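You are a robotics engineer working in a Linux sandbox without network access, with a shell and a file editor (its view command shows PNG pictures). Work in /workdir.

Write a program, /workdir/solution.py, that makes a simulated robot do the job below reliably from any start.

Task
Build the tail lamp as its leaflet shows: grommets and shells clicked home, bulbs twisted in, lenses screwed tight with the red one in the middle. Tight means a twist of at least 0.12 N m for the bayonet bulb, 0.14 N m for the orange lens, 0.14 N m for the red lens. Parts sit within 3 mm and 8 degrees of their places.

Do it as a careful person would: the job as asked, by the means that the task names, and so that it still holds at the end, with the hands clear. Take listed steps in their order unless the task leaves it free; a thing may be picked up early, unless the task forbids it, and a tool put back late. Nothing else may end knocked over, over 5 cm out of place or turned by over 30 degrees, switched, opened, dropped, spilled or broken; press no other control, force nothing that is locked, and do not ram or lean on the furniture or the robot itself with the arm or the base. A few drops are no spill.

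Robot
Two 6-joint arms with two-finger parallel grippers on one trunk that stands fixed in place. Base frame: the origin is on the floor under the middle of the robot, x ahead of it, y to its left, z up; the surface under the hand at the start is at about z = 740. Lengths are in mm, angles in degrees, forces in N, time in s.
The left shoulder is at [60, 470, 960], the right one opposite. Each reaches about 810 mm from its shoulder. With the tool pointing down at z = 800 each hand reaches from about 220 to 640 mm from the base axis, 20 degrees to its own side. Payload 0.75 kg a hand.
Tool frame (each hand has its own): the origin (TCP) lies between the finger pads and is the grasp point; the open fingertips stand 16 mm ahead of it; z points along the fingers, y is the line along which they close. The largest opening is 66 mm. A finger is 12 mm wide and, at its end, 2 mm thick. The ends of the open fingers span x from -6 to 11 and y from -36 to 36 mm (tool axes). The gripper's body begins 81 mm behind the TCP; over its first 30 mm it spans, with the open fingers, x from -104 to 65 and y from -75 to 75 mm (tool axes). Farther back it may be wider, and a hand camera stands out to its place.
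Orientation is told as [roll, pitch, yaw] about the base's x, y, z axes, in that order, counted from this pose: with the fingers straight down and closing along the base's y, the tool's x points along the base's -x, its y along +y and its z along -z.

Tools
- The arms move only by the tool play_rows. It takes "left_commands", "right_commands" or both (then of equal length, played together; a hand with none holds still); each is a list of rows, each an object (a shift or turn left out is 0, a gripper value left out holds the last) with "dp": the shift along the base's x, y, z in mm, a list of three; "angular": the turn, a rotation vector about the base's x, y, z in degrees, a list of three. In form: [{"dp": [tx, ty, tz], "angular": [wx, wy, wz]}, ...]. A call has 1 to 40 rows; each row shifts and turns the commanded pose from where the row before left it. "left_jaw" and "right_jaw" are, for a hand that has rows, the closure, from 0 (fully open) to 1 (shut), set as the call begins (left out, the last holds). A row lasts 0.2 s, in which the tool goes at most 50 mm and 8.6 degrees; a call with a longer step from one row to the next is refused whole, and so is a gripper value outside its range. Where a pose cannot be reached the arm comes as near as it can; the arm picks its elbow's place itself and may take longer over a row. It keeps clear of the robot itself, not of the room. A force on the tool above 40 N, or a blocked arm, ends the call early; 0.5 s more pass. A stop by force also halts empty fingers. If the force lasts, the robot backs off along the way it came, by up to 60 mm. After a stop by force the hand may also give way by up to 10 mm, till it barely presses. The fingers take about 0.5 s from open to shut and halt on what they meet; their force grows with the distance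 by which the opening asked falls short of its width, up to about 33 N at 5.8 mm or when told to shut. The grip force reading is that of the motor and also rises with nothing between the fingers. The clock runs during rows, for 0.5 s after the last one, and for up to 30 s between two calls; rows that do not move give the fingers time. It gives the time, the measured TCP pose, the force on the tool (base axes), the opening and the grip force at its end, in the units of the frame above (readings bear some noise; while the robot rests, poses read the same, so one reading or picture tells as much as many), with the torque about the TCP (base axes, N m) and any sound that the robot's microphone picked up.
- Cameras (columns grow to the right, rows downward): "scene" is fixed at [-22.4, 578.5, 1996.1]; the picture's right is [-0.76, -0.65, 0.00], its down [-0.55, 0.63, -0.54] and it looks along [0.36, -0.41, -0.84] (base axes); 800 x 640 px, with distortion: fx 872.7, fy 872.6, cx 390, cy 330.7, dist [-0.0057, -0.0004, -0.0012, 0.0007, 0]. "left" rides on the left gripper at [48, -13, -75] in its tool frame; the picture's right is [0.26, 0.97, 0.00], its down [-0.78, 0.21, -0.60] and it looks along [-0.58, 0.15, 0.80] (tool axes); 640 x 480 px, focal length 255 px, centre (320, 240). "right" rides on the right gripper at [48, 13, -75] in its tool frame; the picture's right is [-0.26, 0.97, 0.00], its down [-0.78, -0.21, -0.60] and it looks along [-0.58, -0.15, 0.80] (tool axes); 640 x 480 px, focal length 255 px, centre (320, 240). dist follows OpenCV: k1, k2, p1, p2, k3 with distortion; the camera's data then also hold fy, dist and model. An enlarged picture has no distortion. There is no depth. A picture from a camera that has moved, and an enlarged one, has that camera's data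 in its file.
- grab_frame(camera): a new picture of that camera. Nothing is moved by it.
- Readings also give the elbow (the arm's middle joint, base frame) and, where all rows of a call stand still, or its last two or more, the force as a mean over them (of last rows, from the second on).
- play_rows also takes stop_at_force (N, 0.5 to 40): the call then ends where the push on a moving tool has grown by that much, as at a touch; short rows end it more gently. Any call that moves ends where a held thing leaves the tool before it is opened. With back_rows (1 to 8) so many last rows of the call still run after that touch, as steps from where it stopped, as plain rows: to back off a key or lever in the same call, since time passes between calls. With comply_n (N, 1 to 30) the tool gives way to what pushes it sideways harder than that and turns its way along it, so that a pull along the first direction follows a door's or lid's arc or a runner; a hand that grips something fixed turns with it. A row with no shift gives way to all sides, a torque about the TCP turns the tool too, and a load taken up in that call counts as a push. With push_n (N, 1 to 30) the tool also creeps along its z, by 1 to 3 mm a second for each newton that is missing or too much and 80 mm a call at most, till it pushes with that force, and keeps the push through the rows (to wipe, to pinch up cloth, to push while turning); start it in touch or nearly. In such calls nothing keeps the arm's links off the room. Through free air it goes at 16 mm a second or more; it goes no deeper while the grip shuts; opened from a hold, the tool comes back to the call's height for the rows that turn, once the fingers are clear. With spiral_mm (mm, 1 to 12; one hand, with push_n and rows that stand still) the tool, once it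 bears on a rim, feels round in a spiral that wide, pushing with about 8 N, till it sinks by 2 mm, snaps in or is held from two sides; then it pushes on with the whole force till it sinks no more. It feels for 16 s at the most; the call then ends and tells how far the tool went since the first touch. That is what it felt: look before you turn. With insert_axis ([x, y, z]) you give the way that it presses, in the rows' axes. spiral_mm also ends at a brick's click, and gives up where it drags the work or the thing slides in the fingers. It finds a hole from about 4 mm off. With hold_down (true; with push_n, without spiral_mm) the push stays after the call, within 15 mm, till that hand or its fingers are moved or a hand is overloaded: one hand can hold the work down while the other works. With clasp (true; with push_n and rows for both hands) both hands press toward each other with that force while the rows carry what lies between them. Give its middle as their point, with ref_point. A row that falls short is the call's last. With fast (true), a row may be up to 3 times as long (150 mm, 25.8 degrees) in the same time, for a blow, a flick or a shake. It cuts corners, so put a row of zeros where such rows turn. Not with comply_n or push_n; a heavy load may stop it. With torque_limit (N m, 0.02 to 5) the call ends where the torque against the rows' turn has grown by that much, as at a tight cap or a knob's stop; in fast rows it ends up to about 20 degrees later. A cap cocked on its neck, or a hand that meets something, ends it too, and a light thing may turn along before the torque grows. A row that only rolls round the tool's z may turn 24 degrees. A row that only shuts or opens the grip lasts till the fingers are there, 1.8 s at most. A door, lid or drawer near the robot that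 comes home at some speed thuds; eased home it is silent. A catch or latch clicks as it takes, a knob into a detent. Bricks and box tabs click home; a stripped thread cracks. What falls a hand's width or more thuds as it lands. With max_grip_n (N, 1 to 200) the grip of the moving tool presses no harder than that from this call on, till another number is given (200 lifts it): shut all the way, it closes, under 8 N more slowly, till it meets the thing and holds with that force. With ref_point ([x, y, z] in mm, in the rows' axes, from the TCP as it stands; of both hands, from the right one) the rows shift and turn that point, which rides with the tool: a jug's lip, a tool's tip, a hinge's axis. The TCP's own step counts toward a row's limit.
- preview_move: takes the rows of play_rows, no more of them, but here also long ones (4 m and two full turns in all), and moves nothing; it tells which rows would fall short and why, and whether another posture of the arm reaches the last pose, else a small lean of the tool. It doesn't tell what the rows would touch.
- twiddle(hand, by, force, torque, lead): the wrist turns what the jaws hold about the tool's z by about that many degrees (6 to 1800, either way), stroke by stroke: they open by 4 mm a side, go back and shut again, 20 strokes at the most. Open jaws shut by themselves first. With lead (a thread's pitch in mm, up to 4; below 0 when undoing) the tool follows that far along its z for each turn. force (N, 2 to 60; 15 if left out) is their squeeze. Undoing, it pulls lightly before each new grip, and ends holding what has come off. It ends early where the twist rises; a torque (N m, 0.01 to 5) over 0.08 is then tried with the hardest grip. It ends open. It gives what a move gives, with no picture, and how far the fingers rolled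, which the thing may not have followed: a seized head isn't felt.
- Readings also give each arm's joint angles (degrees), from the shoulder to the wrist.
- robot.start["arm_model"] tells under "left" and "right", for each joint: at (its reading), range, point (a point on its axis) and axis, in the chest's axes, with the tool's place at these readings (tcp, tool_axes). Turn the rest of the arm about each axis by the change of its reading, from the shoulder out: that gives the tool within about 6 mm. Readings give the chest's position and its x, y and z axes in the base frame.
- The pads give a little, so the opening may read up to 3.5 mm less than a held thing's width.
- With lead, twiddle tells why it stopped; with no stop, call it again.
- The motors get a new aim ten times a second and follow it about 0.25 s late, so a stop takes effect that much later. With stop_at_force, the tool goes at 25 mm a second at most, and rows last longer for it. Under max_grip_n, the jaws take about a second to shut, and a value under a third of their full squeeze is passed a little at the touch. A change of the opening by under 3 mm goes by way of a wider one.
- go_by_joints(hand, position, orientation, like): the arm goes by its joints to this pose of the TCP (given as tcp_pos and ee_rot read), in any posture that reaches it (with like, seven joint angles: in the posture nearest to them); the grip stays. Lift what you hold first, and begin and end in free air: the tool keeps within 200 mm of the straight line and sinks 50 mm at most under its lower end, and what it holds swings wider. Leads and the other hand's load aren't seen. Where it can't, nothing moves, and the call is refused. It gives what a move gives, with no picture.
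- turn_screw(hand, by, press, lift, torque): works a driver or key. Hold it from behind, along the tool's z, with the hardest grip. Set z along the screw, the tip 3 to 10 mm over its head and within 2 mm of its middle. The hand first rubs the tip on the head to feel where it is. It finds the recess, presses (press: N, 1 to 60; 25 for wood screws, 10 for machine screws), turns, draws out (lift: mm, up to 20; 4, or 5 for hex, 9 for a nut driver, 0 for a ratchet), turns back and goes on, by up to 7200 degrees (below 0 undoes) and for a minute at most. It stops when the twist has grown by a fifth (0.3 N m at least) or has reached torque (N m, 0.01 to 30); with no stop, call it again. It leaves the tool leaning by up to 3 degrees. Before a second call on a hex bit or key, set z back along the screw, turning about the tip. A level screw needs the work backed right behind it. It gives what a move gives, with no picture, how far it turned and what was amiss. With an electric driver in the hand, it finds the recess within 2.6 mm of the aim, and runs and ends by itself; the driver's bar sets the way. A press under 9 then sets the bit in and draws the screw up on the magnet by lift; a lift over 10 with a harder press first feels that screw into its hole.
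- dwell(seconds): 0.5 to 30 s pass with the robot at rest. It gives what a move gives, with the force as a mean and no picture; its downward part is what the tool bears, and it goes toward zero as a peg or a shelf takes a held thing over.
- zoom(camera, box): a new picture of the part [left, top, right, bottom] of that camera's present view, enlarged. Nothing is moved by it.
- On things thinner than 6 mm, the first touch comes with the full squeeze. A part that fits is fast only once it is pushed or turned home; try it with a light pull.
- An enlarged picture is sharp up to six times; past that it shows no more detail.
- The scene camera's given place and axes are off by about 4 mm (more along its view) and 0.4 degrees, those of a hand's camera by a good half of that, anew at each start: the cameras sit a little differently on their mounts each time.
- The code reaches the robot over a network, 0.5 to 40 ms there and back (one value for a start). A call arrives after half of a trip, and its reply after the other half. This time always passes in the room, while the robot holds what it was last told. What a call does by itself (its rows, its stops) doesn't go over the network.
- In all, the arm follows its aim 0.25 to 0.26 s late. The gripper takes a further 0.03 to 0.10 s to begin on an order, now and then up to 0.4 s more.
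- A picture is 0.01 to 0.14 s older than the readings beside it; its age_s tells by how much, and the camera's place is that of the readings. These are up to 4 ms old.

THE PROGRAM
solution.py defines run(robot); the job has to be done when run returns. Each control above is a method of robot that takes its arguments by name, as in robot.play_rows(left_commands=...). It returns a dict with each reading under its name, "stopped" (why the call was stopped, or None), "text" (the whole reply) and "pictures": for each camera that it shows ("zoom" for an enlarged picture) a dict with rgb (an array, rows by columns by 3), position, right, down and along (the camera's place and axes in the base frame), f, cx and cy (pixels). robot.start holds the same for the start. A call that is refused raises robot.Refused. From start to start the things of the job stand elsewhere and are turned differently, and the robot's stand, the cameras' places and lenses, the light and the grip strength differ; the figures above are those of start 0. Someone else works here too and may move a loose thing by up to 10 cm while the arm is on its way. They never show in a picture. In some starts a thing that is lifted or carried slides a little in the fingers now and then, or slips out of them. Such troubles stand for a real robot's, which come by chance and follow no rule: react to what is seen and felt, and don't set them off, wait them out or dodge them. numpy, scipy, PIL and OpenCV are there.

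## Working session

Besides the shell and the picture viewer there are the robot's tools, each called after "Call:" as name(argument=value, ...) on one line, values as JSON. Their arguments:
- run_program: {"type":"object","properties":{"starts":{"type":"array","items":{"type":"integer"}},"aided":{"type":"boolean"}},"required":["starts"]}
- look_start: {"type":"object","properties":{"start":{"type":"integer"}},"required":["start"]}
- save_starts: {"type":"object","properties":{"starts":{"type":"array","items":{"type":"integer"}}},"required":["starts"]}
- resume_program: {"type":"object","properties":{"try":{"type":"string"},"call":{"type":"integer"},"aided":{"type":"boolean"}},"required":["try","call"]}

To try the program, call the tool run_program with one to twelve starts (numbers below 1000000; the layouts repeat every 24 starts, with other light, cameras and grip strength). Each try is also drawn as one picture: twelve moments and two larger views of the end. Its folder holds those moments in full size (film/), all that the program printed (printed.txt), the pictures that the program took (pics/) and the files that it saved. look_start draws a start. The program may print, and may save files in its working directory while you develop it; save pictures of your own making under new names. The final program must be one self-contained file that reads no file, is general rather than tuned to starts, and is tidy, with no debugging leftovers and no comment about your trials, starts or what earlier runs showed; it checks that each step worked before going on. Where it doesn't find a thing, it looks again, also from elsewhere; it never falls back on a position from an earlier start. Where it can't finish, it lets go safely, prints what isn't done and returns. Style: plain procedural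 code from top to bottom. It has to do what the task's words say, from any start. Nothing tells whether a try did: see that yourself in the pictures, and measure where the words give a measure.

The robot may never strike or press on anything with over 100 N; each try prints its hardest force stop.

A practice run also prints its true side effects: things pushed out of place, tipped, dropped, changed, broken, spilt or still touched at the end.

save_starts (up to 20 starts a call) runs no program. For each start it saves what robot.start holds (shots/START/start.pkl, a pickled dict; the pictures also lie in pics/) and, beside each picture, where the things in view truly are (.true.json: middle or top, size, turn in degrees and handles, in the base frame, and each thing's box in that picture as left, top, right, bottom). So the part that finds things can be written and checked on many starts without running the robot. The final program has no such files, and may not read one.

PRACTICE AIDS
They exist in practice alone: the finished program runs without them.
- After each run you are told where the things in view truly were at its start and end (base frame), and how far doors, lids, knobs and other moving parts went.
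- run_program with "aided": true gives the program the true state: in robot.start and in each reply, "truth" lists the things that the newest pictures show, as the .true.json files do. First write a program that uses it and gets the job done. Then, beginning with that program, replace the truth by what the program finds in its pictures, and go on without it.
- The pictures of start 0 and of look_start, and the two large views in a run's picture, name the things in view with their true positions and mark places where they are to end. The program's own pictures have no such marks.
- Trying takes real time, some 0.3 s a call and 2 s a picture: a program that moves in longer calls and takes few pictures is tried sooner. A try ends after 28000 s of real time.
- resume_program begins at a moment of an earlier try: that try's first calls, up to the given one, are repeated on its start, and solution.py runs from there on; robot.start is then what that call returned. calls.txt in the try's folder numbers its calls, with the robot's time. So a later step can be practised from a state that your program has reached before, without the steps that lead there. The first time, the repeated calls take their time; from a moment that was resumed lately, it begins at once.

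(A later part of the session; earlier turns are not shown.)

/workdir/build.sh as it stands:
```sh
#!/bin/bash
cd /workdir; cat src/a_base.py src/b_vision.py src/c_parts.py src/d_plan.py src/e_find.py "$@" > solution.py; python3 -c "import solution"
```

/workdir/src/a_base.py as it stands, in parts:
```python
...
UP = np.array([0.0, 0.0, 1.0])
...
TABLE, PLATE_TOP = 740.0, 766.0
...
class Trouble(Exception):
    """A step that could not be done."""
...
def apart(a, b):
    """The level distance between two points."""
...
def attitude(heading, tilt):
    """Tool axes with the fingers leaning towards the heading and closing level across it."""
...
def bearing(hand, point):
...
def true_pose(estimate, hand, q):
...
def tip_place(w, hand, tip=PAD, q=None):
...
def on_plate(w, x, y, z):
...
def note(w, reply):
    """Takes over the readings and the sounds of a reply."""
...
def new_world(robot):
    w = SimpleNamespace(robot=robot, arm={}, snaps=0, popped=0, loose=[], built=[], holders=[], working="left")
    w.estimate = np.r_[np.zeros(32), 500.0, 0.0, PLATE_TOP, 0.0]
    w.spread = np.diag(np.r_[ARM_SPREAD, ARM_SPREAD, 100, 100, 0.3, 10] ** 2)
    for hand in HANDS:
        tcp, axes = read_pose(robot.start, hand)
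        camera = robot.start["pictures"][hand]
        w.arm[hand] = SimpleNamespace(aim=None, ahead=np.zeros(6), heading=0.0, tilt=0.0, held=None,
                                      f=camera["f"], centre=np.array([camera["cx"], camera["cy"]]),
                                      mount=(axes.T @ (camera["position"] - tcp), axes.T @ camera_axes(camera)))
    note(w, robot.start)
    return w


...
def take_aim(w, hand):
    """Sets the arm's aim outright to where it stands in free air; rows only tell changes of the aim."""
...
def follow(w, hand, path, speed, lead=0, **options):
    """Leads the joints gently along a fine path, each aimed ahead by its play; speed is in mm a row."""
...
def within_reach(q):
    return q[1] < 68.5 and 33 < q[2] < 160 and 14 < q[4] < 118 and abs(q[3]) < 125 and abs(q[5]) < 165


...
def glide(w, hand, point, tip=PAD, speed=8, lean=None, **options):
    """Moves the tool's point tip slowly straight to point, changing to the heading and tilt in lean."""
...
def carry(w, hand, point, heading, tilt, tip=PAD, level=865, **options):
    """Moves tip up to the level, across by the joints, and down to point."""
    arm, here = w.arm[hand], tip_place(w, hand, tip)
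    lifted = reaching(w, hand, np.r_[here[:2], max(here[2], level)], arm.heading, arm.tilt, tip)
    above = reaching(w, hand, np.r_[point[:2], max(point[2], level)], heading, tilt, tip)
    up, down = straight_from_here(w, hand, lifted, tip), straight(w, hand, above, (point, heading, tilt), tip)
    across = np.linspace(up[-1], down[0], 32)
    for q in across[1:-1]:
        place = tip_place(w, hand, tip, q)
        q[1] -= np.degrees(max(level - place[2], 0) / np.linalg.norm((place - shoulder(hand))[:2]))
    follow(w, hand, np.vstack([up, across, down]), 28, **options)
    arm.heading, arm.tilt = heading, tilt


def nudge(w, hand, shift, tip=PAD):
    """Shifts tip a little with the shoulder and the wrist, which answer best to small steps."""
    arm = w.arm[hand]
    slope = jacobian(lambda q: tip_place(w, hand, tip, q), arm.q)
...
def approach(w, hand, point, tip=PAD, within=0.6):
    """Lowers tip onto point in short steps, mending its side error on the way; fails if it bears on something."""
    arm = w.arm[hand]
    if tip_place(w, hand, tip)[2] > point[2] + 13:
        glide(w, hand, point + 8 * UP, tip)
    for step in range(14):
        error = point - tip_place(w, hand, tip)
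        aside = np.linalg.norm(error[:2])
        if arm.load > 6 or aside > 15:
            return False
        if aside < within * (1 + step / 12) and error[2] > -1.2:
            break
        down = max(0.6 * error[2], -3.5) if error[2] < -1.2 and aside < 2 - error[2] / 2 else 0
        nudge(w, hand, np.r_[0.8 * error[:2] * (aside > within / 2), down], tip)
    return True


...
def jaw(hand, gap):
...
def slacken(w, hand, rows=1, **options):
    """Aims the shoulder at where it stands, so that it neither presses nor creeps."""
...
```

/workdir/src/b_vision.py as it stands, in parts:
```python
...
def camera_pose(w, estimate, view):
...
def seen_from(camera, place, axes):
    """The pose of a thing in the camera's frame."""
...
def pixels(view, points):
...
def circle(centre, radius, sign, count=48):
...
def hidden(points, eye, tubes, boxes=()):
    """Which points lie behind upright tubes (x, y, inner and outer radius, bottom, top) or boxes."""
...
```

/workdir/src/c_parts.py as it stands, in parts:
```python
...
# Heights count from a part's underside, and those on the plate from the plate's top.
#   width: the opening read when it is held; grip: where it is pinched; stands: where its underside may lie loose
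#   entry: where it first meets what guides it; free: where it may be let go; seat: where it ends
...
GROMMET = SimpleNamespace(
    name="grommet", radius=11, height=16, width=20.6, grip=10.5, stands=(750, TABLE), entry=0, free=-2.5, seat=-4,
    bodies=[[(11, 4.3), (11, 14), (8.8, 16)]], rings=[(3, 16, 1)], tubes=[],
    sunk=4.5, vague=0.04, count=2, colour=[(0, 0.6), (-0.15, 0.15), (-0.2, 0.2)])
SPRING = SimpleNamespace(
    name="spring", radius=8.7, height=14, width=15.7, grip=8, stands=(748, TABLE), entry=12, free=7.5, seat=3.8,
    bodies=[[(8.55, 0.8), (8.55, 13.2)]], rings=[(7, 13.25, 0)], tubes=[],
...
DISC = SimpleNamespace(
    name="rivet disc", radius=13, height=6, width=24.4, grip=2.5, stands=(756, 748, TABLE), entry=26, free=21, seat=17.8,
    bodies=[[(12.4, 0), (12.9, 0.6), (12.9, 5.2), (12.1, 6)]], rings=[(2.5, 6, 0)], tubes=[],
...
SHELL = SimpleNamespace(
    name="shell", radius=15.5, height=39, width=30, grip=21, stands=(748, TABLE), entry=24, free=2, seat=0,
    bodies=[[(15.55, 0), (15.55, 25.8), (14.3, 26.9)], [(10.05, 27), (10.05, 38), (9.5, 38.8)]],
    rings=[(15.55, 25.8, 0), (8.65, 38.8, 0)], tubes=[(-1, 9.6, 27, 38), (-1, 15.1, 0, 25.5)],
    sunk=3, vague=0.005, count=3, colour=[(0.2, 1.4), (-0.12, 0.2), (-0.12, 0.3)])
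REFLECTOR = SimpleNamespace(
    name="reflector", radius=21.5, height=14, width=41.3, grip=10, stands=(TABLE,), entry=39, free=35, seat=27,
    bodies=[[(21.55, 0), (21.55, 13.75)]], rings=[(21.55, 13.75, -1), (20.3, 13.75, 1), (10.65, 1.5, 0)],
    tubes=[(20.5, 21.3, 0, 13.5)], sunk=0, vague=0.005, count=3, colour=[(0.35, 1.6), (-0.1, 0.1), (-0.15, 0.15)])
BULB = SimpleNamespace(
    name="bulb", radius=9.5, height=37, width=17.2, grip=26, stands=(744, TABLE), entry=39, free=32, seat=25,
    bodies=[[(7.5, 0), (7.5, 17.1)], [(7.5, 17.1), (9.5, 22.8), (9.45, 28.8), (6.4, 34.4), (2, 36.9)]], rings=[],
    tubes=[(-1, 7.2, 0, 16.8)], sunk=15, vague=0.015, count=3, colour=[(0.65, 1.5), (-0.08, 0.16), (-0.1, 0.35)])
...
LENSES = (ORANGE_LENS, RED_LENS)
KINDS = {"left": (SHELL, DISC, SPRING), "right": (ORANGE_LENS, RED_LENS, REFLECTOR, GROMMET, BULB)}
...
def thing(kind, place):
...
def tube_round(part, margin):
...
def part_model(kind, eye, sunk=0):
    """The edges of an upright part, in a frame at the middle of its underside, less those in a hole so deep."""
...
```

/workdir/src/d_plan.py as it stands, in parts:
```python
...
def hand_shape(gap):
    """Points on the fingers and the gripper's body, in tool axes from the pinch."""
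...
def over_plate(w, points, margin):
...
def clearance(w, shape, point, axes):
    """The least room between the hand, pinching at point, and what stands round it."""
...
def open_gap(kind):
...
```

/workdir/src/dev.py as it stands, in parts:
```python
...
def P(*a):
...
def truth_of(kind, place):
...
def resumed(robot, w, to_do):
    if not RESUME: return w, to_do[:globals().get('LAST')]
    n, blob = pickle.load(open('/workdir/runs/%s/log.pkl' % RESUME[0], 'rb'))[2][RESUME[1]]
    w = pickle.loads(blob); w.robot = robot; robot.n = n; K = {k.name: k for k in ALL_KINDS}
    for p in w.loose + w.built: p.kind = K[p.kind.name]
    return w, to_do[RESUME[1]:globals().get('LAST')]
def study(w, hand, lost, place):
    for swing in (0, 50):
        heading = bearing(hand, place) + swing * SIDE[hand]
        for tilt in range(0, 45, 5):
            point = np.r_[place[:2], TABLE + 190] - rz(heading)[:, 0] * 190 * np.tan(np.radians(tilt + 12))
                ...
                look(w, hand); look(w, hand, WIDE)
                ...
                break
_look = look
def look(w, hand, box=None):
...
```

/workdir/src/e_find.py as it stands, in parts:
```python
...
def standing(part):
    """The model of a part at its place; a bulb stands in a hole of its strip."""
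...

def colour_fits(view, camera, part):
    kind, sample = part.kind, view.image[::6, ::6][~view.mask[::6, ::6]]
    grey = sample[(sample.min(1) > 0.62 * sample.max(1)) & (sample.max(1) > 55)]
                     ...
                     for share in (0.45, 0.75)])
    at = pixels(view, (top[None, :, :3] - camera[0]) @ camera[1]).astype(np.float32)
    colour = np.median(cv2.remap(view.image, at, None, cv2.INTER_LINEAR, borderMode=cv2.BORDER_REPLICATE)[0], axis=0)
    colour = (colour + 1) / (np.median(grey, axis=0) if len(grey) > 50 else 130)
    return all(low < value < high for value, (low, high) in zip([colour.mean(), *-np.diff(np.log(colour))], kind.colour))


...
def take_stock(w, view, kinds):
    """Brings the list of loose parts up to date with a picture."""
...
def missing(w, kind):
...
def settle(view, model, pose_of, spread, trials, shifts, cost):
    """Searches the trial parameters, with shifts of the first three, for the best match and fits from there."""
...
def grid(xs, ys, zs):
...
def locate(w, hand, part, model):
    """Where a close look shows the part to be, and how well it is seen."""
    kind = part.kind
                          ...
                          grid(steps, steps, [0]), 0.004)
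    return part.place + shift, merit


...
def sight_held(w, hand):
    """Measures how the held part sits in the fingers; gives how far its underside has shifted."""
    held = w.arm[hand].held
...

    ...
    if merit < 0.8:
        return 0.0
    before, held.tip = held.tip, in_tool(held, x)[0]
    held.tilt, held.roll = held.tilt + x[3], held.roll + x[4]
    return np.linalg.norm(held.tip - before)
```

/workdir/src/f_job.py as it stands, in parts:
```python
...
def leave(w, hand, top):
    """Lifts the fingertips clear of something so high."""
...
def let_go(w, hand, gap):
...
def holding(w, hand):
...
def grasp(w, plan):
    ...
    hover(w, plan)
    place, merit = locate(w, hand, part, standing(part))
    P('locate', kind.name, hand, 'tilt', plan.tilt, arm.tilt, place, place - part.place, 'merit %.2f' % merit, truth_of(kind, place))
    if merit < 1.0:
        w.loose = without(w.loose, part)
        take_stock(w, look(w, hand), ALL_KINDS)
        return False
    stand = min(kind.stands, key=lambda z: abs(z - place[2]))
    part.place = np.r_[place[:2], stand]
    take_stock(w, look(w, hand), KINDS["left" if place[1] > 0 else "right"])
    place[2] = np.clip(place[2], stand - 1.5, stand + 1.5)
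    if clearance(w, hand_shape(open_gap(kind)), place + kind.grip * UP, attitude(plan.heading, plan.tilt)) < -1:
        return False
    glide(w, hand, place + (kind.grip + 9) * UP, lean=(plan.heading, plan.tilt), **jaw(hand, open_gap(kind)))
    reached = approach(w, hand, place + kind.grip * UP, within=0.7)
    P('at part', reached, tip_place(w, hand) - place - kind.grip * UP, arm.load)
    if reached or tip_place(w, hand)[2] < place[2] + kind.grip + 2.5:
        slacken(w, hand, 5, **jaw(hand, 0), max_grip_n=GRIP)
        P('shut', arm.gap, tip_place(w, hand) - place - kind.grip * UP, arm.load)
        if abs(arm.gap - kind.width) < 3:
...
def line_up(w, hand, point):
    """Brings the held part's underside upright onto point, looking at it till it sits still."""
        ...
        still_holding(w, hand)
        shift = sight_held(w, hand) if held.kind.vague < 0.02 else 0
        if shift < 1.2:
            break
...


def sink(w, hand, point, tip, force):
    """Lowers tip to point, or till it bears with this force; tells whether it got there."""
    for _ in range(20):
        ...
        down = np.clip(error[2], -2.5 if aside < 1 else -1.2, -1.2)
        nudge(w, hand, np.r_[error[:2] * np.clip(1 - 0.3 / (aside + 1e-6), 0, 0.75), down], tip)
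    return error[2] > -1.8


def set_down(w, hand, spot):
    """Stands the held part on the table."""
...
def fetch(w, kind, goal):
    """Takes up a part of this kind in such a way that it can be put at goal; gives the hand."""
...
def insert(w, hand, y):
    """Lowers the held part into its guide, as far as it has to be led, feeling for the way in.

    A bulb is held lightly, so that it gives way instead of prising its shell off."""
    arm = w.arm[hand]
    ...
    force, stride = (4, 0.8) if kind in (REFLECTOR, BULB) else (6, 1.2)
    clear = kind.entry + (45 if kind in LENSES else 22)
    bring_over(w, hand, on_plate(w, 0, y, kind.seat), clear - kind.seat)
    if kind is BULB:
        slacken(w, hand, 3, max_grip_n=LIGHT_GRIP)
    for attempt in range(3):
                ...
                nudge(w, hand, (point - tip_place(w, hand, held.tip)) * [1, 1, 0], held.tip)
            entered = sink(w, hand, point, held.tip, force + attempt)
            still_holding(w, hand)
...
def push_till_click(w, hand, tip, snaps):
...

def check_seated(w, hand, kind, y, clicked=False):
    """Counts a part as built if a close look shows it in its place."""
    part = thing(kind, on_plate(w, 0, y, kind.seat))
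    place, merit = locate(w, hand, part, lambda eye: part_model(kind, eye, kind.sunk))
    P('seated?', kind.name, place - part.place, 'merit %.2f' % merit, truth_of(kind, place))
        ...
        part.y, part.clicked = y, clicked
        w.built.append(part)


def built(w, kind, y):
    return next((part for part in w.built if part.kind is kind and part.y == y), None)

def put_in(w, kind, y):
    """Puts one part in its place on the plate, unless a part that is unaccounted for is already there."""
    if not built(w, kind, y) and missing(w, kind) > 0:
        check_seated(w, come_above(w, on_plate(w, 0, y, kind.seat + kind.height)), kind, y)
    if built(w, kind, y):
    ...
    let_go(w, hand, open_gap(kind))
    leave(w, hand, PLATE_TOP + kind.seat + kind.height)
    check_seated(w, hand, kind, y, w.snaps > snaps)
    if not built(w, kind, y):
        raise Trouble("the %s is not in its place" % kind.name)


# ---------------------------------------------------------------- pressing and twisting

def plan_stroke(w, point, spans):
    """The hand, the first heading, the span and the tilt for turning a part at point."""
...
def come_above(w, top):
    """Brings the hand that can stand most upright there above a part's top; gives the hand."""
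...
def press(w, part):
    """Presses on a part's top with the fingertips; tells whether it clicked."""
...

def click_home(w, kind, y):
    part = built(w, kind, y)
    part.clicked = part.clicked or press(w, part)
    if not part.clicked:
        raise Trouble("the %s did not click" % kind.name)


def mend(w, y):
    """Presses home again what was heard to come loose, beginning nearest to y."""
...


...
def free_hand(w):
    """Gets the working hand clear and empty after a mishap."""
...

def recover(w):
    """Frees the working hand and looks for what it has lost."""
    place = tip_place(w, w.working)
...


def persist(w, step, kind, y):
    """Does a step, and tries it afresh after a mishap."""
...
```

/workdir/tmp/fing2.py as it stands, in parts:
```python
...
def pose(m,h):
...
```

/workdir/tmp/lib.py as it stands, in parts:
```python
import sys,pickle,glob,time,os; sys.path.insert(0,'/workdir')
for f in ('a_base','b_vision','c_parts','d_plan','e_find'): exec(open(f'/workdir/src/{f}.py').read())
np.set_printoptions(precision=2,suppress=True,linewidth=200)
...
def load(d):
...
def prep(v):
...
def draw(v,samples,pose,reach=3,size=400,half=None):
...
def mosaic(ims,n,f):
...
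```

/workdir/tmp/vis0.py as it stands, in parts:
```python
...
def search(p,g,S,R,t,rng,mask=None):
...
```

```bash
cd /workdir && cp -r src src_030 && python3 - <<'E'
import re
def sub(f,a,b,n=1):
    s=open(f).read(); assert s.count(a)>=1,(f,a); assert n==0 or s.count(a)==n,(f,a,s.count(a)); open(f,'w').write(s.replace(a,b))
A,B,C,D,E,F=[f'src/{x}.py' for x in ('a_base','b_vision','c_parts','d_plan','e_find','f_job')]
sub(C,'''width=20.6, grip=10.5, stands=(750, TABLE), entry=0, free=-2.5, seat=-4,
    bodies=[[(11, 4.3), (11, 14), (8.8, 16)]], rings=[(3, 16, 1)], tubes=[],
    sunk=4.5, vague=0.04,''','''width=20.6, grip=11.5, stands=(750,), entry=0, free=-2.5, seat=-4,
    bodies=[[(11, 4.3), (11, 14), (8.8, 16)]], rings=[(3, 16, 1), (8.8, 16, 0), (11, 14, 0)],
    tubes=[(-1, 10.8, 4.3, 13.9), (-1, 8.6, 13, 15.9)],
    sunk=4.5, vague=0.01,''')
sub(C,'(748, TABLE)','(748,)',2); sub(C,'(756, 748, TABLE)','(756, 748)'); sub(C,'(744, TABLE)','(744,)')
sub(C,'stands: where its underside may lie loose','stands: where its underside lies at first')
sub(A,'return q[1] < 68.5 and 33','return q[0] < 66 and q[1] < 68.5 and 33')
sub(A,'''    follow(w, hand, np.vstack([up, across, down]), 28, **options)
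    arm.heading, arm.tilt = heading, tilt
''','''    follow(w, hand, np.vstack([up, across, down]), 28, **options)
    arm.heading, arm.tilt = heading, tilt
    P('  carried %.1f' % np.linalg.norm(tip_place(w, hand, tip) - point))
    if np.linalg.norm(tip_place(w, hand, tip) - point) > 14:
        take_aim(w, hand)
        glide(w, hand, point, tip)
''')
sub(A,'''mending its side error on the way; fails if it bears on something."""''','''mending its side error on the way; ends if it bears on something."""''')
sub(A,'''        if arm.load > 6 or aside > 15:
            return False
        if aside < within * (1 + step / 12) and error[2] > -1.2:
            break
''','''        if arm.load > 6 or aside > 15 or (aside < within * (1 + step / 12) and error[2] > -1.2):
            return
''')
sub(A,'''down], tip)
    return True


def push''','''down], tip)


def push''')
sub(E,'''def colour_fits(view, camera, part):
''','''def colour_at(view, camera, points):
    at = pixels(view, (points[None] - camera[0]) @ camera[1]).astype(np.float32)
    return np.median(cv2.remap(view.image, at, None, cv2.INTER_LINEAR, borderMode=cv2.BORDER_REPLICATE)[0], axis=0) + 1


def colour_fits(view, camera, part):
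''')
sub(E,'''    at = pixels(view, (top[None, :, :3] - camera[0]) @ camera[1]).astype(np.float32)
    colour = np.median(cv2.remap(view.image, at, None, cv2.INTER_LINEAR, borderMode=cv2.BORDER_REPLICATE)[0], axis=0)
    colour = (colour + 1) / (np.median''','''    colour = colour_at(view, camera, top[:, :3]) / (np.median''')
sub(E,'''    """Where a close look shows the part to be, and how well it is seen."""''','''    """Where a close look shows the part to be and how well it is seen, and the picture."""''')
sub(E,'''    return part.place + shift, merit
''','''    return part.place + shift, merit, view


def footing(w, view, kind, place):
    """The height of what a part stands on, and the part's place on it along the line of sight."""
    camera, ring = camera_pose(w, w.estimate, view), circle(place, kind.radius + 3, 0)[:, :3]
    red, _, blue = colour_at(view, camera, ring[~hidden(ring, camera[0], [tube_round(thing(kind, place), 1)])])
    on_wood = red > 1.35 * blue
    stands = [PLATE_TOP] if over_plate(w, place, 0) else kind.stands if on_wood else [TABLE]
    stand = min(stands, key=lambda z: abs(z - place[2] - 2))
    ray = place + UP * kind.height / 2 - camera[0]
    return stand, place + ray * (np.clip(place[2], stand - 1.5, stand + 1.5) - place[2]) / ray[2]
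''')
sub(E,'''gives how far its underside has shifted."""''','''gives how far its underside has shifted and how well it is seen."""''')
sub(E,'''        return 0.0
    before''','''        return 0.0, merit
    before''')
sub(E,'''    return np.linalg.norm(held.tip - before)''','''    return np.linalg.norm(held.tip - before), merit''')
sub(F,'''    place, merit = locate(w, hand, part, standing(part))''','''    place, merit, view = locate(w, hand, part, standing(part))''')
sub(F,'''    if merit < 1.0:
        w.loose''','''    if merit < 0.9:
        w.loose''')
sub(F,'''    stand = min(kind.stands, key=lambda z: abs(z - place[2]))
    part.place = np.r_[place[:2], stand]
    take_stock(w, look(w, hand), KINDS["left" if place[1] > 0 else "right"])
    place[2] = np.clip(place[2], stand - 1.5, stand + 1.5)
    if clearance(w, hand_shape(open_gap(kind)), place + kind.grip * UP, attitude(plan.heading, plan.tilt)) < -1:
        return False
    glide(w, hand, place + (kind.grip + 9) * UP, lean=(plan.heading, plan.tilt), **jaw(hand, open_gap(kind)))
    reached = approach(w, hand, place + kind.grip * UP, within=0.7)
    P('at part', reached, tip_place(w, hand) - place - kind.grip * UP, arm.load)
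    if reached or tip_place(w, hand)[2] < place[2] + kind.grip + 2.5:
''','''    stand, place = footing(w, view, kind, place)
    part.place, point = np.r_[place[:2], stand], place + kind.grip * UP
    take_stock(w, look(w, hand), KINDS["left" if place[1] > 0 else "right"])
    if clearance(w, hand_shape(open_gap(kind)), point, attitude(plan.heading, plan.tilt)) < -1:
        return False
    glide(w, hand, point + 9 * UP, lean=(plan.heading, plan.tilt), **jaw(hand, open_gap(kind)))
    approach(w, hand, point, within=0.7)
    P('at part', stand, tip_place(w, hand) - point, arm.load)
    if apart(tip_place(w, hand), point) < 3 and tip_place(w, hand)[2] < point[2] + 2.5:
''')
sub(F,'''        P('shut', arm.gap, tip_place(w, hand) - place - kind.grip * UP, arm.load)''','''        P('shut', arm.gap, tip_place(w, hand) - point, arm.load)''')
sub(F,'''shift = sight_held(w, hand) if held''','''shift = sight_held(w, hand)[0] if held''')
sub(F,'''    """Lowers tip to point, or till it bears with this force; tells whether it got there."""''','''    """Lowers tip to point, or till it bears with this force; gives by how much it fell short."""''')
sub(F,'''    return error[2] > -1.8
''','''    return -error[2]
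''')
sub(F,'''    A bulb is held lightly, so that it gives way instead of prising its shell off."""''','''    What goes onto a shell is held lightly, so that it gives way instead of prising the shell off."""''')
sub(F,'''    clear = kind.entry + (45''','''    leeway = 0.8 if kind is GROMMET else 1.8
    clear = kind.entry + (45''')
sub(F,'''    if kind is BULB:
        slacken(w, hand, 3, max''','''    if kind in (REFLECTOR, BULB):
        slacken(w, hand, 3, max''')
sub(F,'''        sight_held(w, hand)
        line_up(w, hand, on_plate(w, 0, y, kind.entry + 3))''','''        if sight_held(w, hand)[1] < 0.5:
            raise Trouble("the %s is askew in the fingers" % kind.name)
        line_up(w, hand, on_plate(w, 0, y, kind.entry + 3))''')
sub(F,'''entered = sink(w, hand, point, held.tip, force + attempt)''','''entered = sink(w, hand, point, held.tip, force + attempt) < leeway''',2)
sub(F,'''    """Counts a part as built if a close look shows it in its place."""
    part = thing(kind, on_plate(w, 0, y, kind.seat))
    place, merit = locate(''','''    """Counts a part as built if a close look shows it in its place; gives where it is seen, and how well."""
    part = thing(kind, on_plate(w, 0, y, kind.seat))
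    place, merit, _ = locate(''')
sub(F,'''        w.built.append(part)


def built''','''        w.built.append(part)
    return place, merit


def built''')
sub(F,'''    if not built(w, kind, y):
        raise Trouble("the %s is not in its place" % kind.name)
''','''    if not built(w, kind, y):
        place, merit = check_seated(w, come_above(w, top), kind, y, w.snaps > snaps)
    if not built(w, kind, y):
        if kind is GROMMET and merit > 0.7:
            w.loose.append(thing(kind, np.r_[place[:2], PLATE_TOP]))
        raise Trouble("the %s is not in its place" % kind.name)
''')
sub(F,'''    if not built(w, kind, y) and missing(w, kind) > 0:
        check_seated(w, come_above(w, on_plate(w, 0, y, kind.seat + kind.height)), kind, y)''','''    top = on_plate(w, 0, y, kind.seat + kind.height)
    if not built(w, kind, y) and missing(w, kind) > 0:
        check_seated(w, come_above(w, top), kind, y)''')
sub(F,'''    leave(w, hand, PLATE_TOP + kind.seat + kind.height)
''','''    leave(w, hand, top[2])
''')
E
./build.sh src/f_job.py src/dev.py; cd tmp; cat > gr3.py <<'E'
from lib import *
import re
OLD=SimpleNamespace(**vars(GROMMET)); OLD.rings=[(3,16,1)]; OLD.tubes=[]
steps=np.arange(-8.4,8.5,0.7); ims=[]
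def loc(v,K,place,sunk):
    return settle(v,lambda eye: part_model(K,eye,sunk),lambda x: seen_from(v.cam,place+x,np.eye(3)),[3,3,2],[np.zeros(3)],grid(steps,steps,[0]),0.004)
R=[]
for v in pickle.load(open('loc.pkl','rb')):
    if v.kind!='grommet' or v.d<'027': continue
    prep(v); m,x=loc(v,GROMMET,v.prior,0); R.append(np.r_[m,v.merit,v.prior+x-v.place,(v.prior+x)[2]-v.prior[2]]); del v.rgb,v.image,v.mask
R=np.array(R); print('locate new,old,d',np.percentile(R,[0,5,50,95,100],axis=0))
R=[]
for d in sorted(os.listdir('/workdir/runs')):
    if d<'027' or not os.path.exists(f'/workdir/runs/{d}/log.pkl'): continue
    L,V,S=load(d); notes=open(f'/workdir/runs/{d}/notes.txt').read()
    for v in V:
        if 'check_seated' in v.caller and re.search(r'\[%d \d+s\] seated. grommet'%v.n,notes):
            prep(v); y=136 if v.built else -136; place=on_plate(v.w,0,y,-4)
            m,x=loc(v,GROMMET,place,4.5); m0,x0=loc(v,OLD,place,4.5)
            bad=d in('030_start37','030_start46') and y>0
            if bad:
                print(d,v.n,'new %.2f'%m,x,'old %.2f'%m0,x0)
                if d[-2:]=='46' and len(ims)<3: pose=seen_from(v.cam,place+x,np.eye(3)); ims.append(draw(v,part_model(GROMMET,-pose[1].T@pose[0],4.5),pose))
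            else: R.append(np.r_[m,m0,x,m-np.linalg.norm(x[:2])/10])
            del v.rgb,v.image,v.mask
print('seated',np.percentile(R,[0,5,50,95,100],axis=0)); mosaic(ims,3,'gr3.png')
E
python3 gr3.py
```

```text
locate new,old,d [[ 1.45  1.72 -1.34 -0.38  0.41 -1.79]
 [ 1.5   1.85 -0.47 -0.31  0.57 -0.79]
 [ 1.56  1.89 -0.31  0.19  0.77  0.79]
 [ 1.64  1.92 -0.13  0.34  0.99  1.36]
 [ 1.69  1.92 -0.    3.24  1.65  2.  ]]
030_start37 126 new 0.21 [3.81 5.06 0.05] old 0.19 [-1.99  3.91 -0.03]
030_start37 178 new 0.24 [-5.07  5.9  -0.35] old 0.25 [-5.34  5.92 -0.32]
030_start37 312 new 0.22 [-5.78  5.83 -0.27] old 0.25 [-5.49  6.28 -0.07]
030_start37 446 new 0.36 [-4.36  7.95  1.01] old 0.30 [-4.74  6.49 -0.12]
030_start46 113 new 0.67 [ 1.47 -6.1  -1.52] old 0.90 [ 1.3  -5.94 -1.07]
030_start46 165 new 0.82 [ 1.13 -6.04 -0.05] old 0.99 [ 1.06 -5.76 -0.27]
030_start46 299 new 0.75 [ 1.16 -6.06  0.31] old 0.93 [ 1.07 -5.78 -0.33]
030_start46 433 new 0.84 [ 1.44 -6.13 -0.21] old 1.05 [ 1.3  -5.8  -0.61]
seated [[ 1.38  1.52 -0.18 -0.62  0.23  1.36]
 [ 1.39  1.54 -0.16 -0.25  0.3   1.37]
 [ 1.49  1.6   0.1   0.09  0.8   1.48]
 [ 1.58  1.66  0.29  0.31  1.36  1.55]
 [ 1.59  1.68  0.5   0.37  1.46  1.56]]
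```

View /workdir/tmp/gr3.png

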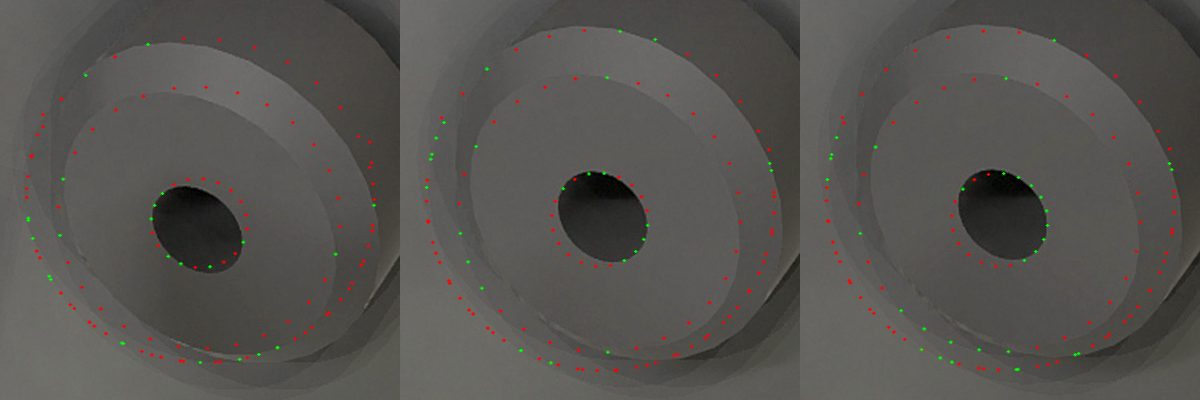

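```bash
cd /workdir && cat > tmp/sub.py <<'E'
def sub(f,a,b,n=1):
    s=open(f).read(); assert s.count(a)>=1,(f,a); assert n==0 or s.count(a)==n,(f,a,s.count(a)); open(f,'w').write(s.replace(a,b))
def between(f,a,b,new):
    s=open(f).read(); i=s.index(a); j=s.index(b,i); open(f,'w').write(s[:i]+new+s[j:])
A,B,C,D,E,F=[f'/workdir/src/{x}.py' for x in ('a_base','b_vision','c_parts','d_plan','e_find','f_job')]
E
python3 - <<'EE'
exec(open('/workdir/tmp/sub.py').read())
between(F,'def check_seated','# ---------------------------------------------------------------- pressing','''def check_seated(w, hand, kind, y):
    """Counts a part as built if a close look shows it in its place; gives where it is seen, and how well."""
    part = thing(kind, on_plate(w, 0, y, kind.seat))
    place, merit, _ = locate(w, hand, part, lambda eye: part_model(kind, eye, kind.sunk))
    P('seated?', kind.name, place - part.place, 'merit %.2f' % merit, truth_of(kind, place))
    if merit - apart(place, part.place) / 10 > 0.86 and abs(place[2] - part.place[2]) < 5:
        part.y = y
        w.built.append(part)
    return place, merit


def built(w, kind, y):
    return next((part for part in w.built if part.kind is kind and part.y == y), None)


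def put_in(w, kind, y):
    """Puts one part in its place on the plate, unless a part that is unaccounted for is already there."""
    top = on_plate(w, 0, y, kind.seat + kind.height)
    if not built(w, kind, y) and missing(w, kind) > 0:
        place, merit = check_seated(w, come_above(w, top), kind, y)
        if kind is GROMMET and merit > 0.55 and not built(w, kind, y):
            w.loose.append(thing(kind, np.r_[place[:2], PLATE_TOP]))
    if built(w, kind, y):
        return
    hand = fetch(w, kind, on_plate(w, 0, y, kind.seat))
    snaps = w.snaps
    insert(w, hand, y)
    if kind is SHELL:
        push_till_click(w, hand, w.arm[hand].held.tip, snaps)
    if w.popped and kind in LENSES:
        raise Trouble("a shell came loose under the lens")
    let_go(w, hand, open_gap(kind))
    leave(w, hand, top[2])
    w.clicked[kind.name, y] = w.snaps > snaps
    check_seated(w, hand, kind, y)
    if not built(w, kind, y):
        raise Trouble("the %s is not in its place" % kind.name)


''')
between(F,'def click_home','def mend','''def click_home(w, kind, y):
    if not w.clicked.get((kind.name, y)) and not press(w, built(w, kind, y)):
        raise Trouble("the %s did not click" % kind.name)
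    w.clicked[kind.name, y] = True


''')
between(F,'def recover','def persist','')
sub(F,'                recover(w)\n','                study(w, kind)\n                free_hand(w)\n')
sub(F,'    if merit < 0.9:\n','    if merit < (0.55 if over_plate(w, part.place, 0) else 0.9):\n')
sub(A,'snaps=0, popped=0, loose=[], built=[], holders=[], working="left")','working="left", loose=[], built=[], holders=[], clicked={}, snaps=0, popped=0)')
between('/workdir/src/dev.py','def study','_look = look','''def study(w, kind):
    if missing(w, kind) > 0 and not holding(w, w.working):
        look(w, w.working)
        P('LOST', kind.name, tip_place(w, w.working), [(t['name'], t['centre'], t['tilt'], t['yaw']) for t in REC.truth if t['tilt'] > 3 or t['name'].split()[-1] == kind.name.split()[-1]])
''')
sub('/workdir/src/dev.py','''    return w, to_do[RESUME[1]:''','''    if not hasattr(w, 'clicked'): w.clicked = {(p.kind.name, p.y): p.clicked for p in w.built}
    if 'patch' in globals(): patch(w)
    return w, to_do[RESUME[1]:''')
EE
cat > src/xr.py <<'E'
RESUME=('030_start46',2); LAST=4
def patch(w):
    w.loose=[p for p in w.loose if p.kind is not GROMMET]; w.working='left'
    note(w,w.robot.start); a=w.arm['left']; a.heading,a.tilt=bearing('left',a.pose[0]),2
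    axes=true_pose(w.estimate,'left',a.q)[1]; a.heading=np.degrees(np.arctan2(-axes[0,1],axes[1,1]))
    take_aim(w,'left'); take_aim(w,'right')
E
./build.sh src/f_job.py src/xr.py src/dev.py; sed -n 108,116p runs/030_start46/calls.txt | cut -c1-150
```

```text
108 176.8 s play_rows
109 177.5 s play_rows
110 178.2 s play_rows
111 179.4 s play_rows
112 181.3 s play_rows
113 181.4 s zoom
114 183.1 s play_rows
115 185.4 s play_rows
116 186.2 s go_by_joints
```

Call:
resume_program(try="030_start46", call=112, aided=true)

```text
start 46: the program ran to its end; ended at 181 s after 0 calls; force stops 0; side effects: none; picture: runs/031_start46/film.png
truly, at the start (base frame, mm): coil spring middle [469.0, 394.0, 755.0], turned -94.0 degrees; brown rivet disc middle [527.0, 390.0, 759.0], turned -94.0 degrees; chrome reflector middle [539.0, -208.0, 747.0], turned -90.0 degrees; coil spring middle [464.0, 335.0, 755.0], turned -24.0 degrees; brown rivet disc middle [522.0, 330.0, 759.0], turned -69.0 degrees; chrome reflector middle [471.0, -213.0, 747.0], turned -110.0 degrees; coil spring middle [460.0, 275.0, 755.0], turned 46.0 degrees; brown rivet disc middle [518.0, 270.0, 759.0], turned -44.0 degrees; chrome reflector middle [553.0, -290.0, 747.0], turned -119.0 degrees; holder shell middle [585.0, 385.0, 767.0], turned -94.0 degrees; bayonet bulb middle [310.0, -82.0, 762.0], turned -65.0 degrees; orange lens middle [675.0, -258.0, 774.0], turned -70.0 degrees; holder shell middle [580.0, 326.0, 767.0], turned -94.0 degrees; bayonet bulb middle [330.0, -122.0, 762.0], turned -65.0 degrees; red lens middle [611.0, -168.0, 774.0], turned -83.0 degrees; holder shell middle [575.0, 266.0, 767.0], turned -94.0 degrees
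truly, at the end (base frame, mm): coil spring middle [469.0, 394.0, 755.0], turned -94.0 degrees; brown rivet disc middle [527.0, 390.0, 759.0], turned -94.0 degrees; chrome reflector middle [539.0, -208.0, 747.0], turned -90.0 degrees; coil spring middle [464.0, 335.0, 755.0], turned -24.0 degrees; brown rivet disc middle [522.0, 330.0, 759.0], turned -69.0 degrees; coil spring middle [460.0, 275.0, 755.0], turned 46.0 degrees; brown rivet disc middle [518.0, 270.0, 759.0], turned -44.0 degrees; chrome reflector middle [553.0, -290.0, 747.0], turned -119.0 degrees; holder shell middle [585.0, 385.0, 767.0], turned -94.0 degrees; bayonet bulb middle [311.0, -79.0, 762.0], turned -64.0 degrees; orange lens middle [675.0, -258.0, 774.0], turned -70.0 degrees; holder shell middle [580.0, 326.0, 767.0], turned -94.0 degrees; bayonet bulb middle [330.0, -119.0, 762.0], turned -64.0 degrees; red lens middle [611.0, -168.0, 774.0], turned -83.0 degrees; holder shell middle [575.0, 266.0, 767.0], turned -94.0 degrees; bayonet bulb middle [351.0, -160.0, 762.0], turned -63.0 degrees
KeyError: 'left'
```

```bash
cd /workdir && cat >> src/dev.py <<'E'
if RESUME: new_world = lambda robot: None
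E
./build.sh src/f_job.py src/xr.py src/dev.py
```

```text
(no output)
```

Call:
resume_program(try="030_start46", call=112, aided=true)

```text
start 46: the program ran to its end; ended at 793 s after 375 calls; force stops 0; side effects: none; picture: runs/032_start46/film.png
truly, at the start (base frame, mm): coil spring middle [469.0, 394.0, 755.0], turned -94.0 degrees; brown rivet disc middle [527.0, 390.0, 759.0], turned -94.0 degrees; chrome reflector middle [539.0, -208.0, 747.0], turned -90.0 degrees; coil spring middle [464.0, 335.0, 755.0], turned -24.0 degrees; brown rivet disc middle [522.0, 330.0, 759.0], turned -69.0 degrees; chrome reflector middle [471.0, -213.0, 747.0], turned -110.0 degrees; coil spring middle [460.0, 275.0, 755.0], turned 46.0 degrees; brown rivet disc middle [518.0, 270.0, 759.0], turned -44.0 degrees; chrome reflector middle [553.0, -290.0, 747.0], turned -119.0 degrees; holder shell middle [585.0, 385.0, 767.0], turned -94.0 degrees; bayonet bulb middle [310.0, -82.0, 762.0], turned -65.0 degrees; orange lens middle [675.0, -258.0, 774.0], turned -70.0 degrees; holder shell middle [580.0, 326.0, 767.0], turned -94.0 degrees; bayonet bulb middle [330.0, -122.0, 762.0], turned -65.0 degrees; red lens middle [611.0, -168.0, 774.0], turned -83.0 degrees; holder shell middle [575.0, 266.0, 767.0], turned -94.0 degrees
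truly, at the end (base frame, mm): coil spring middle [469.0, 394.0, 755.0], turned -94.0 degrees; brown rivet disc middle [527.0, 390.0, 759.0], turned -94.0 degrees; chrome reflector middle [539.0, -208.0, 747.0], turned -90.0 degrees; coil spring middle [464.0, 335.0, 755.0], turned -24.0 degrees; brown rivet disc middle [522.0, 330.0, 759.0], turned -69.0 degrees; chrome reflector middle [471.0, -213.0, 747.0], turned -110.0 degrees; coil spring middle [460.0, 275.0, 755.0], turned 46.0 degrees; brown rivet disc middle [518.0, 270.0, 759.0], turned -44.0 degrees; chrome reflector middle [553.0, -290.0, 747.0], turned -119.0 degrees; holder shell middle [585.0, 385.0, 767.0], turned -94.0 degrees; bayonet bulb middle [311.0, -79.0, 762.0], turned -64.0 degrees; orange lens middle [675.0, -258.0, 774.0], turned -70.0 degrees; holder shell middle [580.0, 326.0, 767.0], turned -94.0 degrees; bayonet bulb middle [330.0, -119.0, 762.0], turned -64.0 degrees; red lens middle [611.0, -168.0, 774.0], turned -83.0 degrees; holder shell middle [575.0, 266.0, 767.0], turned -94.0 degrees
Stopped: the grommet is askew in the fingers
Not done: put in the left grommet
Not done: click home the left grommet
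```

```bash
cd /workdir && cut -c1-200 runs/032_start46/notes.txt
```

```text
[71 183s] ==== STEP 2 put_in grommet 136.0
[72 185s]   carried 1.0
[73 185s] over left 0 plate 0.82
[74 185s] seated? grommet [ 1.4 -6.1  0. ] merit 0.78 
[75 187s]   carried 0.4
[76 187s] locate grommet left tilt 2 2 [499.1 148.7 764.6] [-1.   0.9 -1.4] merit 0.77 
[82 193s] at part 766.0 [0.1 0.1 0.8] 0.4
[83 195s] shut 22.1 [-0.3 -0.3  0.5] 0.5
[85 199s]   carried 0.5
[86 199s] plate 0.96 tilt 2 q [35.4 46.2 66.1 -1.2 67.4  2.1]
[87 199s] held grommet near [-1.5  0.8 -1.2  1.7 -2. ] -0.010 0.55 far [ -4.1   0.1   0.8 -21.6  -0.7] -0.003 0.64
[93 204s] held grommet near [-2.1 -0.5 -0.2  1.3 -0.9] -0.004 0.51 far [ -3.6   0.2  -0.1 -19.8  -2.1] 0.000 0.75
[93 204s]   sink [-0.5 -0.2  5.1] 0.9 22.1
[94 206s]   sink [ 0.5 -0.3  3.9] 0.6 22.1
[95 207s]   sink [ 0.4 -0.3  2.7] 2.9 22.1
[96 208s]   sink [ 1.2 -1.2  2.5] 3.7 22.1
[97 208s]   sink [ 1.1 -1.6  2.1] 5.2 22.1
[98 209s]   sink [ 0.5 -2.   1.9] 5.8 22.1
[99 210s]   sink [-0.  -1.9  1.8] 5.5 22.1
[100 211s]   sink [ 0.1 -1.9  1.8] 7.0 22.1
[100 211s]   feel [1.2 0. ]
[101 212s]   sink [-0.9 -1.2  1.8] 6.5 22.1
[101 212s]   feel [0.  1.2]
[102 212s]   sink [-0.5 -2.6  1.6] 6.4 22.1
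[102 212s]   feel [-1.2  0. ]
[103 213s]   sink [ 1.  -2.1  1.6] 6.4 22.1
[103 213s]   feel [ 0.  -1.2]
[104 214s]   sink [-1.   0.5  2.6] 7.3 22.1
[104 214s]   feel [2.4 0. ]
[105 215s]   sink [-3.2  0.8  2.4] 8.7 22.1
[105 215s]   feel [-2.4  0. ]
[106 216s]   sink [ 0.7 -2.2  2.2] 10.4 22.1
[108 218s] plate 0.96 tilt 2 q [35.5 46.3 66.3 -1.4 67.1  2.3]
[109 218s] held grommet near [-1.8  0.8  0.  -0.2 -1.9] -0.004 0.59 far [-4.9  0.5  5.1  9.3 -2.5] 0.002 0.57
[115 224s] held grommet near [-1.6  0.5 -1.1  0.2 -2.2] -0.007 0.49 far [ -4.1  -0.1   1.1 -16.2   0.5] -0.001 0.56
[115 224s]   sink [-0.2  0.6  4. ] 2.0 22.1
[116 225s]   sink [0.  0.4 3.2] 2.9 22.1
[117 226s]   sink [ 0.2 -0.6  2.8] 5.6 22.1
[118 227s]   sink [ 1.3 -2.3  2.2] 5.8 22.1
[119 228s]   sink [ 0.8 -2.7  1.3] 5.6 22.1
[120 228s]   sink [ 0.  -2.9  1.2] 5.9 22.1
[121 230s]   sink [-1.  -3.   1.2] 6.2 22.1
[122 230s]   sink [-1.  -3.1  1. ] 7.6 22.1
[122 230s]   feel [1.8 0. ]
[123 231s]   sink [-2.3 -2.4  1. ] 9.2 22.1
[123 231s]   feel [0.  1.8]
[124 232s]   sink [-1.9 -4.8  1. ] 11.1 22.1
[124 232s]   feel [-1.8  0. ]
[125 234s]   sink [ 0.2 -3.4  1.2] 8.3 22.1
[125 234s]   feel [ 0.  -1.8]
[126 234s]   sink [-0.3 -0.8  1.3] 8.3 22.1
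[126 234s]   feel [3.6 0. ]
[127 236s]   sink [-4.   0.1  1.4] 8.3 22.1
[127 236s]   feel [-3.6  0. ]
[128 237s]   sink [ 1.6 -3.7  1.5] 9.4 22.1
[130 239s] plate 0.96 tilt 2 q [35.5 46.2 66.3 -1.4 67.   2.3]
[131 239s] held grommet near [-1.7  0.8  0.1  0.1 -1.6] -0.001 0.64 far [-1.4  0.6 -0.6  4.8 -1.2] -0.007 0.62
[136 243s] held grommet near [-1.4  0.7 -1.1  1.2 -2.1] -0.006 0.56 far [-1.5  0.4 -1.5 -0.6 -2.3] -0.004 0.54
[136 243s]   sink [ 0.6 -0.1  6.2] 0.0 22.1
[137 244s]   sink [-0.2  0.4  3.4] 1.7 22.1
[138 246s]   sink [-0.2  0.2  3.2] 4.2 22.1
[139 246s]   sink [ 0.3 -0.7  2.7] 7.7 22.1
[140 247s]   sink [ 0.9 -2.4  1.5] 7.5 22.1
[141 248s]   sink [ 0.7 -2.9  1.1] 5.6 22.1
[142 249s]   sink [-0.5 -3.6  0.9] 6.1 22.1
[143 250s]   sink [-0.8 -3.5  0.9] 6.9 22.1
[144 251s]   sink [-1.  -3.3  1. ] 8.2 22.1
[144 251s]   feel [2.4 0. ]
[145 252s]   sink [-2.7 -1.9  1. ] 9.2 22.1
[145 252s]   feel [0.  2.4]
[146 253s]   sink [-2.  -4.9  1. ] 10.9 22.1
[146 253s]   feel [-2.4  0. ]
[147 255s]   sink [ 0.8 -3.7  1.2] 8.4 22.1
[147 255s]   feel [ 0.  -2.4]
[148 255s]   sink [-0.1 -0.2  1.4] 8.7 22.1
[148 255s]   feel [4.8 0. ]
[149 257s]   sink [-4.9  0.9  1.6] 10.3 22.1
[149 257s]   feel [-4.8  0. ]
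[150 258s]   sink [ 2.9 -3.9  2. ] 9.7 22.1
[151 260s] TROUBLE the grommet does not go in
[154 267s]   carried 2.1
[155 267s] held grommet near [-1.7  0.9  0.1  0.1 -1.8] -0.003 0.75 far [ -3.8  -0.    1.7 -26.6   1.4] 0.004 0.83
[166 276s] held grommet near [-1.7  0.8  0.1  0.1 -1.8] -0.002 0.69 far [ -4.3   0.1   2.4 -24.2  -0.5] 0.000 0.79
[166 276s]   sink [-0.8  0.3  3.3] 0.5 22.1
[167 277s]   sink [-0.8  0.3  3.2] 1.9 22.1
[168 278s]   sink [0.2 0.5 2.8] 3.7 22.1
[169 279s]   sink [ 0.7 -0.   2.7] 9.0 22.1
[172 284s]   carried 2.1
[173 284s] locate grommet left tilt 2 2 [366.1  29.6 737.9] [-3.9 -0.4 -2.1] merit 0.79 
[175 289s]   carried 0.7
[177 292s]   carried 2.0
[179 296s]   carried 0.9
[181 300s]   carried 1.9
[183 304s]   carried 0.6
[185 308s]   carried 1.2
[187 312s]   carried 1.5
[189 316s]   carried 1.9
[191 320s]   carried 1.6
[193 324s]   carried 1.4
[195 327s]   carried 1.6
[197 332s]   carried 3.3
[199 336s]   carried 3.9
[201 341s]   carried 0.8
[203 345s]   carried 1.9
[205 349s]   carried 3.7
[207 354s]   carried 1.3
[209 359s]   carried 2.8
[211 363s]   carried 2.0
[213 367s]   carried 0.0
[215 372s]   carried 2.9
[216 377s]   carried 2.0
[218 381s]   carried 0.9
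[220 384s]   carried 1.0
[222 388s]   carried 0.8
[224 393s]   carried 1.2
[226 397s]   carried 2.8
[228 401s]   carried 1.4
[230 405s]   carried 1.8
[232 410s]   carried 2.4
[233 415s]   carried 1.3
[234 415s] locate grommet left tilt 2 2 [363.8  32.4 748.2] [ 1.3  8.5 -1.8] merit 1.03 
[241 422s] at part 740.0 [ 0.2 -0.3 -0.8] 0.7
[242 424s] shut 19.3 [ 0.5 -0.8  0.2] 4.0
[244 430s]   carried 1.9
[245 430s] plate 0.97 tilt 2 q [35.5 46.7 65.3 -1.2 67.5  2.4]
[246 430s] held grommet near [-1.7 -0.1  0.1  0.3  0.3] 0.002 0.45 far [-1.8 -0.  -0.6 -5.2  1.2] 0.004 0.52
[246 430s] TROUBLE the grommet is askew in the fingers
[249 437s]   carried 0.7
[250 437s] held grommet near [ 0.1 -0.9 -1.1  0.6  0.8] 0.001 0.47 far [ 3.5 -0.6 -7.2 -7.1  0.3] 0.004 0.59
[259 445s] held grommet near [-0.6 -0.7 -0.1  0.5  0.8] -0.002 0.63 far [ -1.1  -0.4  -1.8 -12.3   1.7] 0.006 0.67
[259 445s]   sink [ 0.7 -0.2  4.9] 0.9 18.4
[260 446s]   sink [ 1.8 -1.3  4.6] 4.5 18.4
[261 447s]   sink [ 1.7 -1.3  4.7] 5.8 18.4
[262 448s]   sink [ 1.4 -0.9  4.6] 4.6 18.4
[263 448s]   sink [ 1.  -0.6  4.6] 4.7 18.4
[264 449s]   sink [ 0.7 -0.3  4.5] 8.4 18.4
[267 454s]   carried 0.7
[268 454s] locate grommet left tilt 2 2 [323.3  79.7 738.3] [ 3.3 -0.3 -1.7] merit 0.87 
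[270 459s]   carried 3.2
[272 462s]   carried 1.0
[274 466s]   carried 1.5
[276 470s]   carried 0.4
[278 475s]   carried 2.1
[280 479s]   carried 1.6
[282 483s]   carried 0.8
[284 486s]   carried 2.1
[286 491s]   carried 1.7
[288 496s]   carried 3.2
[290 499s]   carried 2.0
[292 504s]   carried 1.9
[294 509s]   carried 1.4
[296 514s]   carried 0.8
[298 517s]   carried 3.1
[300 523s]   carried 2.6
[302 526s]   carried 1.5
[304 531s]   carried 1.0
[306 535s]   carried 1.6
[308 538s]   carried 1.7
[310 543s]   carried 2.4
[311 547s]   carried 3.8
[313 550s]   carried 2.1
[315 554s]   carried 1.9
[317 558s]   carried 0.8
[319 563s]   carried 0.7
[321 566s]   carried 2.9
[323 570s]   carried 1.0
[325 574s]   carried 4.2
[327 579s]   carried 1.6
[329 583s]   carried 2.1
[331 586s]   carried 2.5
[333 590s]   carried 2.9
[335 596s]   carried 2.4
[337 600s]   carried 0.8
[339 603s]   carried 2.4
[341 607s]   carried 1.7
[343 613s]   carried 2.0
[345 616s]   carried 1.2
[347 619s]   carried 1.8
[349 623s]   carried 1.7
[350 623s] TROUBLE no grommet was found
[351 623s] LOST grommet [ 249.5 -487.   931.6] []
[355 629s]   carried 1.8
[356 634s]   carried 1.2
[357 634s] over left 0 plate 0.94
[358 634s] seated? grommet [-5.7  4.9 -0.7] merit 0.23 
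[359 636s]   carried 1.5
[361 640s]   carried 1.0
[363 644s]   carried 1.8
[365 648s]   carried 2.4
[367 652s]   carried 2.8
[369 655s]   carried 1.1
[371 660s]   carried 1.8
[373 663s]   carried 2.2
[375 668s]   carried 1.8
[377 673s]   carried 2.0
[379 678s]   carried 1.8
[381 682s]   carried 3.2
[383 687s]   carried 1.8
[385 692s]   carried 0.2
[387 698s]   carried 2.0
[389 704s]   carried 1.6
[391 709s]   carried 2.3
[393 712s]   carried 1.4
[395 717s]   carried 1.2
[397 722s]   carried 2.9
[399 725s]   carried 2.6
[400 729s]   carried 2.0
[402 735s]   carried 3.6
[403 739s]   carried 2.0
[404 739s] locate grommet left tilt 2 2 [320.8  83.  750.4] [-0.8  6.9  0.4] merit 1.04 
[408 744s] at part 740.0 [0.2 0.1 1. ] 1.6
[409 746s] shut 15.2 [ 1.  -0.7  3.7] 8.6
[412 751s]   carried 1.3
[413 751s] locate grommet left tilt 2 2 [326.4  79.7 740.7] [ 3.1 -1.6  0.7] merit 0.97 
[421 760s] at part 740.0 [-0.6  0.5 -0.7] 1.6
[422 761s] shut 21.5 [ 0.4 -0.7 -0.5] 0.7
[424 767s]   carried 1.9
[425 767s] plate 0.95 tilt 2 q [35.5 46.6 65.3 -1.5 68.   2.4]
[426 767s] held grommet near [ 1.7  0.7 -0.1  0.1  1. ] -0.008 0.45 far [ 1.1 -0.1  0.1 -2.8  0.1] -0.004 0.53
[426 767s] TROUBLE the grommet is askew in the fingers
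[429 775s]   carried 2.2
[430 775s] held grommet near [ 2.3 -0.5 -0.1 -0.3  1.2] -0.003 0.60 far [ 3.5 -0.1 -1.6  6.2  1. ] -0.000 0.65
[436 780s] held grommet near [ 1.1  0.5  0.  -0.1  1.8] -0.001 0.69 far [ 0.2  0.4  1.7 -1.4  1.4] -0.006 0.69
[436 780s]   sink [-0.6  0.   5.1] 0.8 21.5
[437 781s]   sink [-0.3 -0.6  4.3] 1.6 21.5
[438 782s]   sink [-0.3 -0.2  1.9] 1.4 21.5
[439 783s]   sink [-0.1 -0.5  1.4] 4.4 21.5
[440 784s]   sink [-0.  -0.7  1.4] 5.1 21.5
[441 784s]   sink [ 0.1 -1.   1.1] 8.2 21.5
[444 793s]   carried 3.5
```

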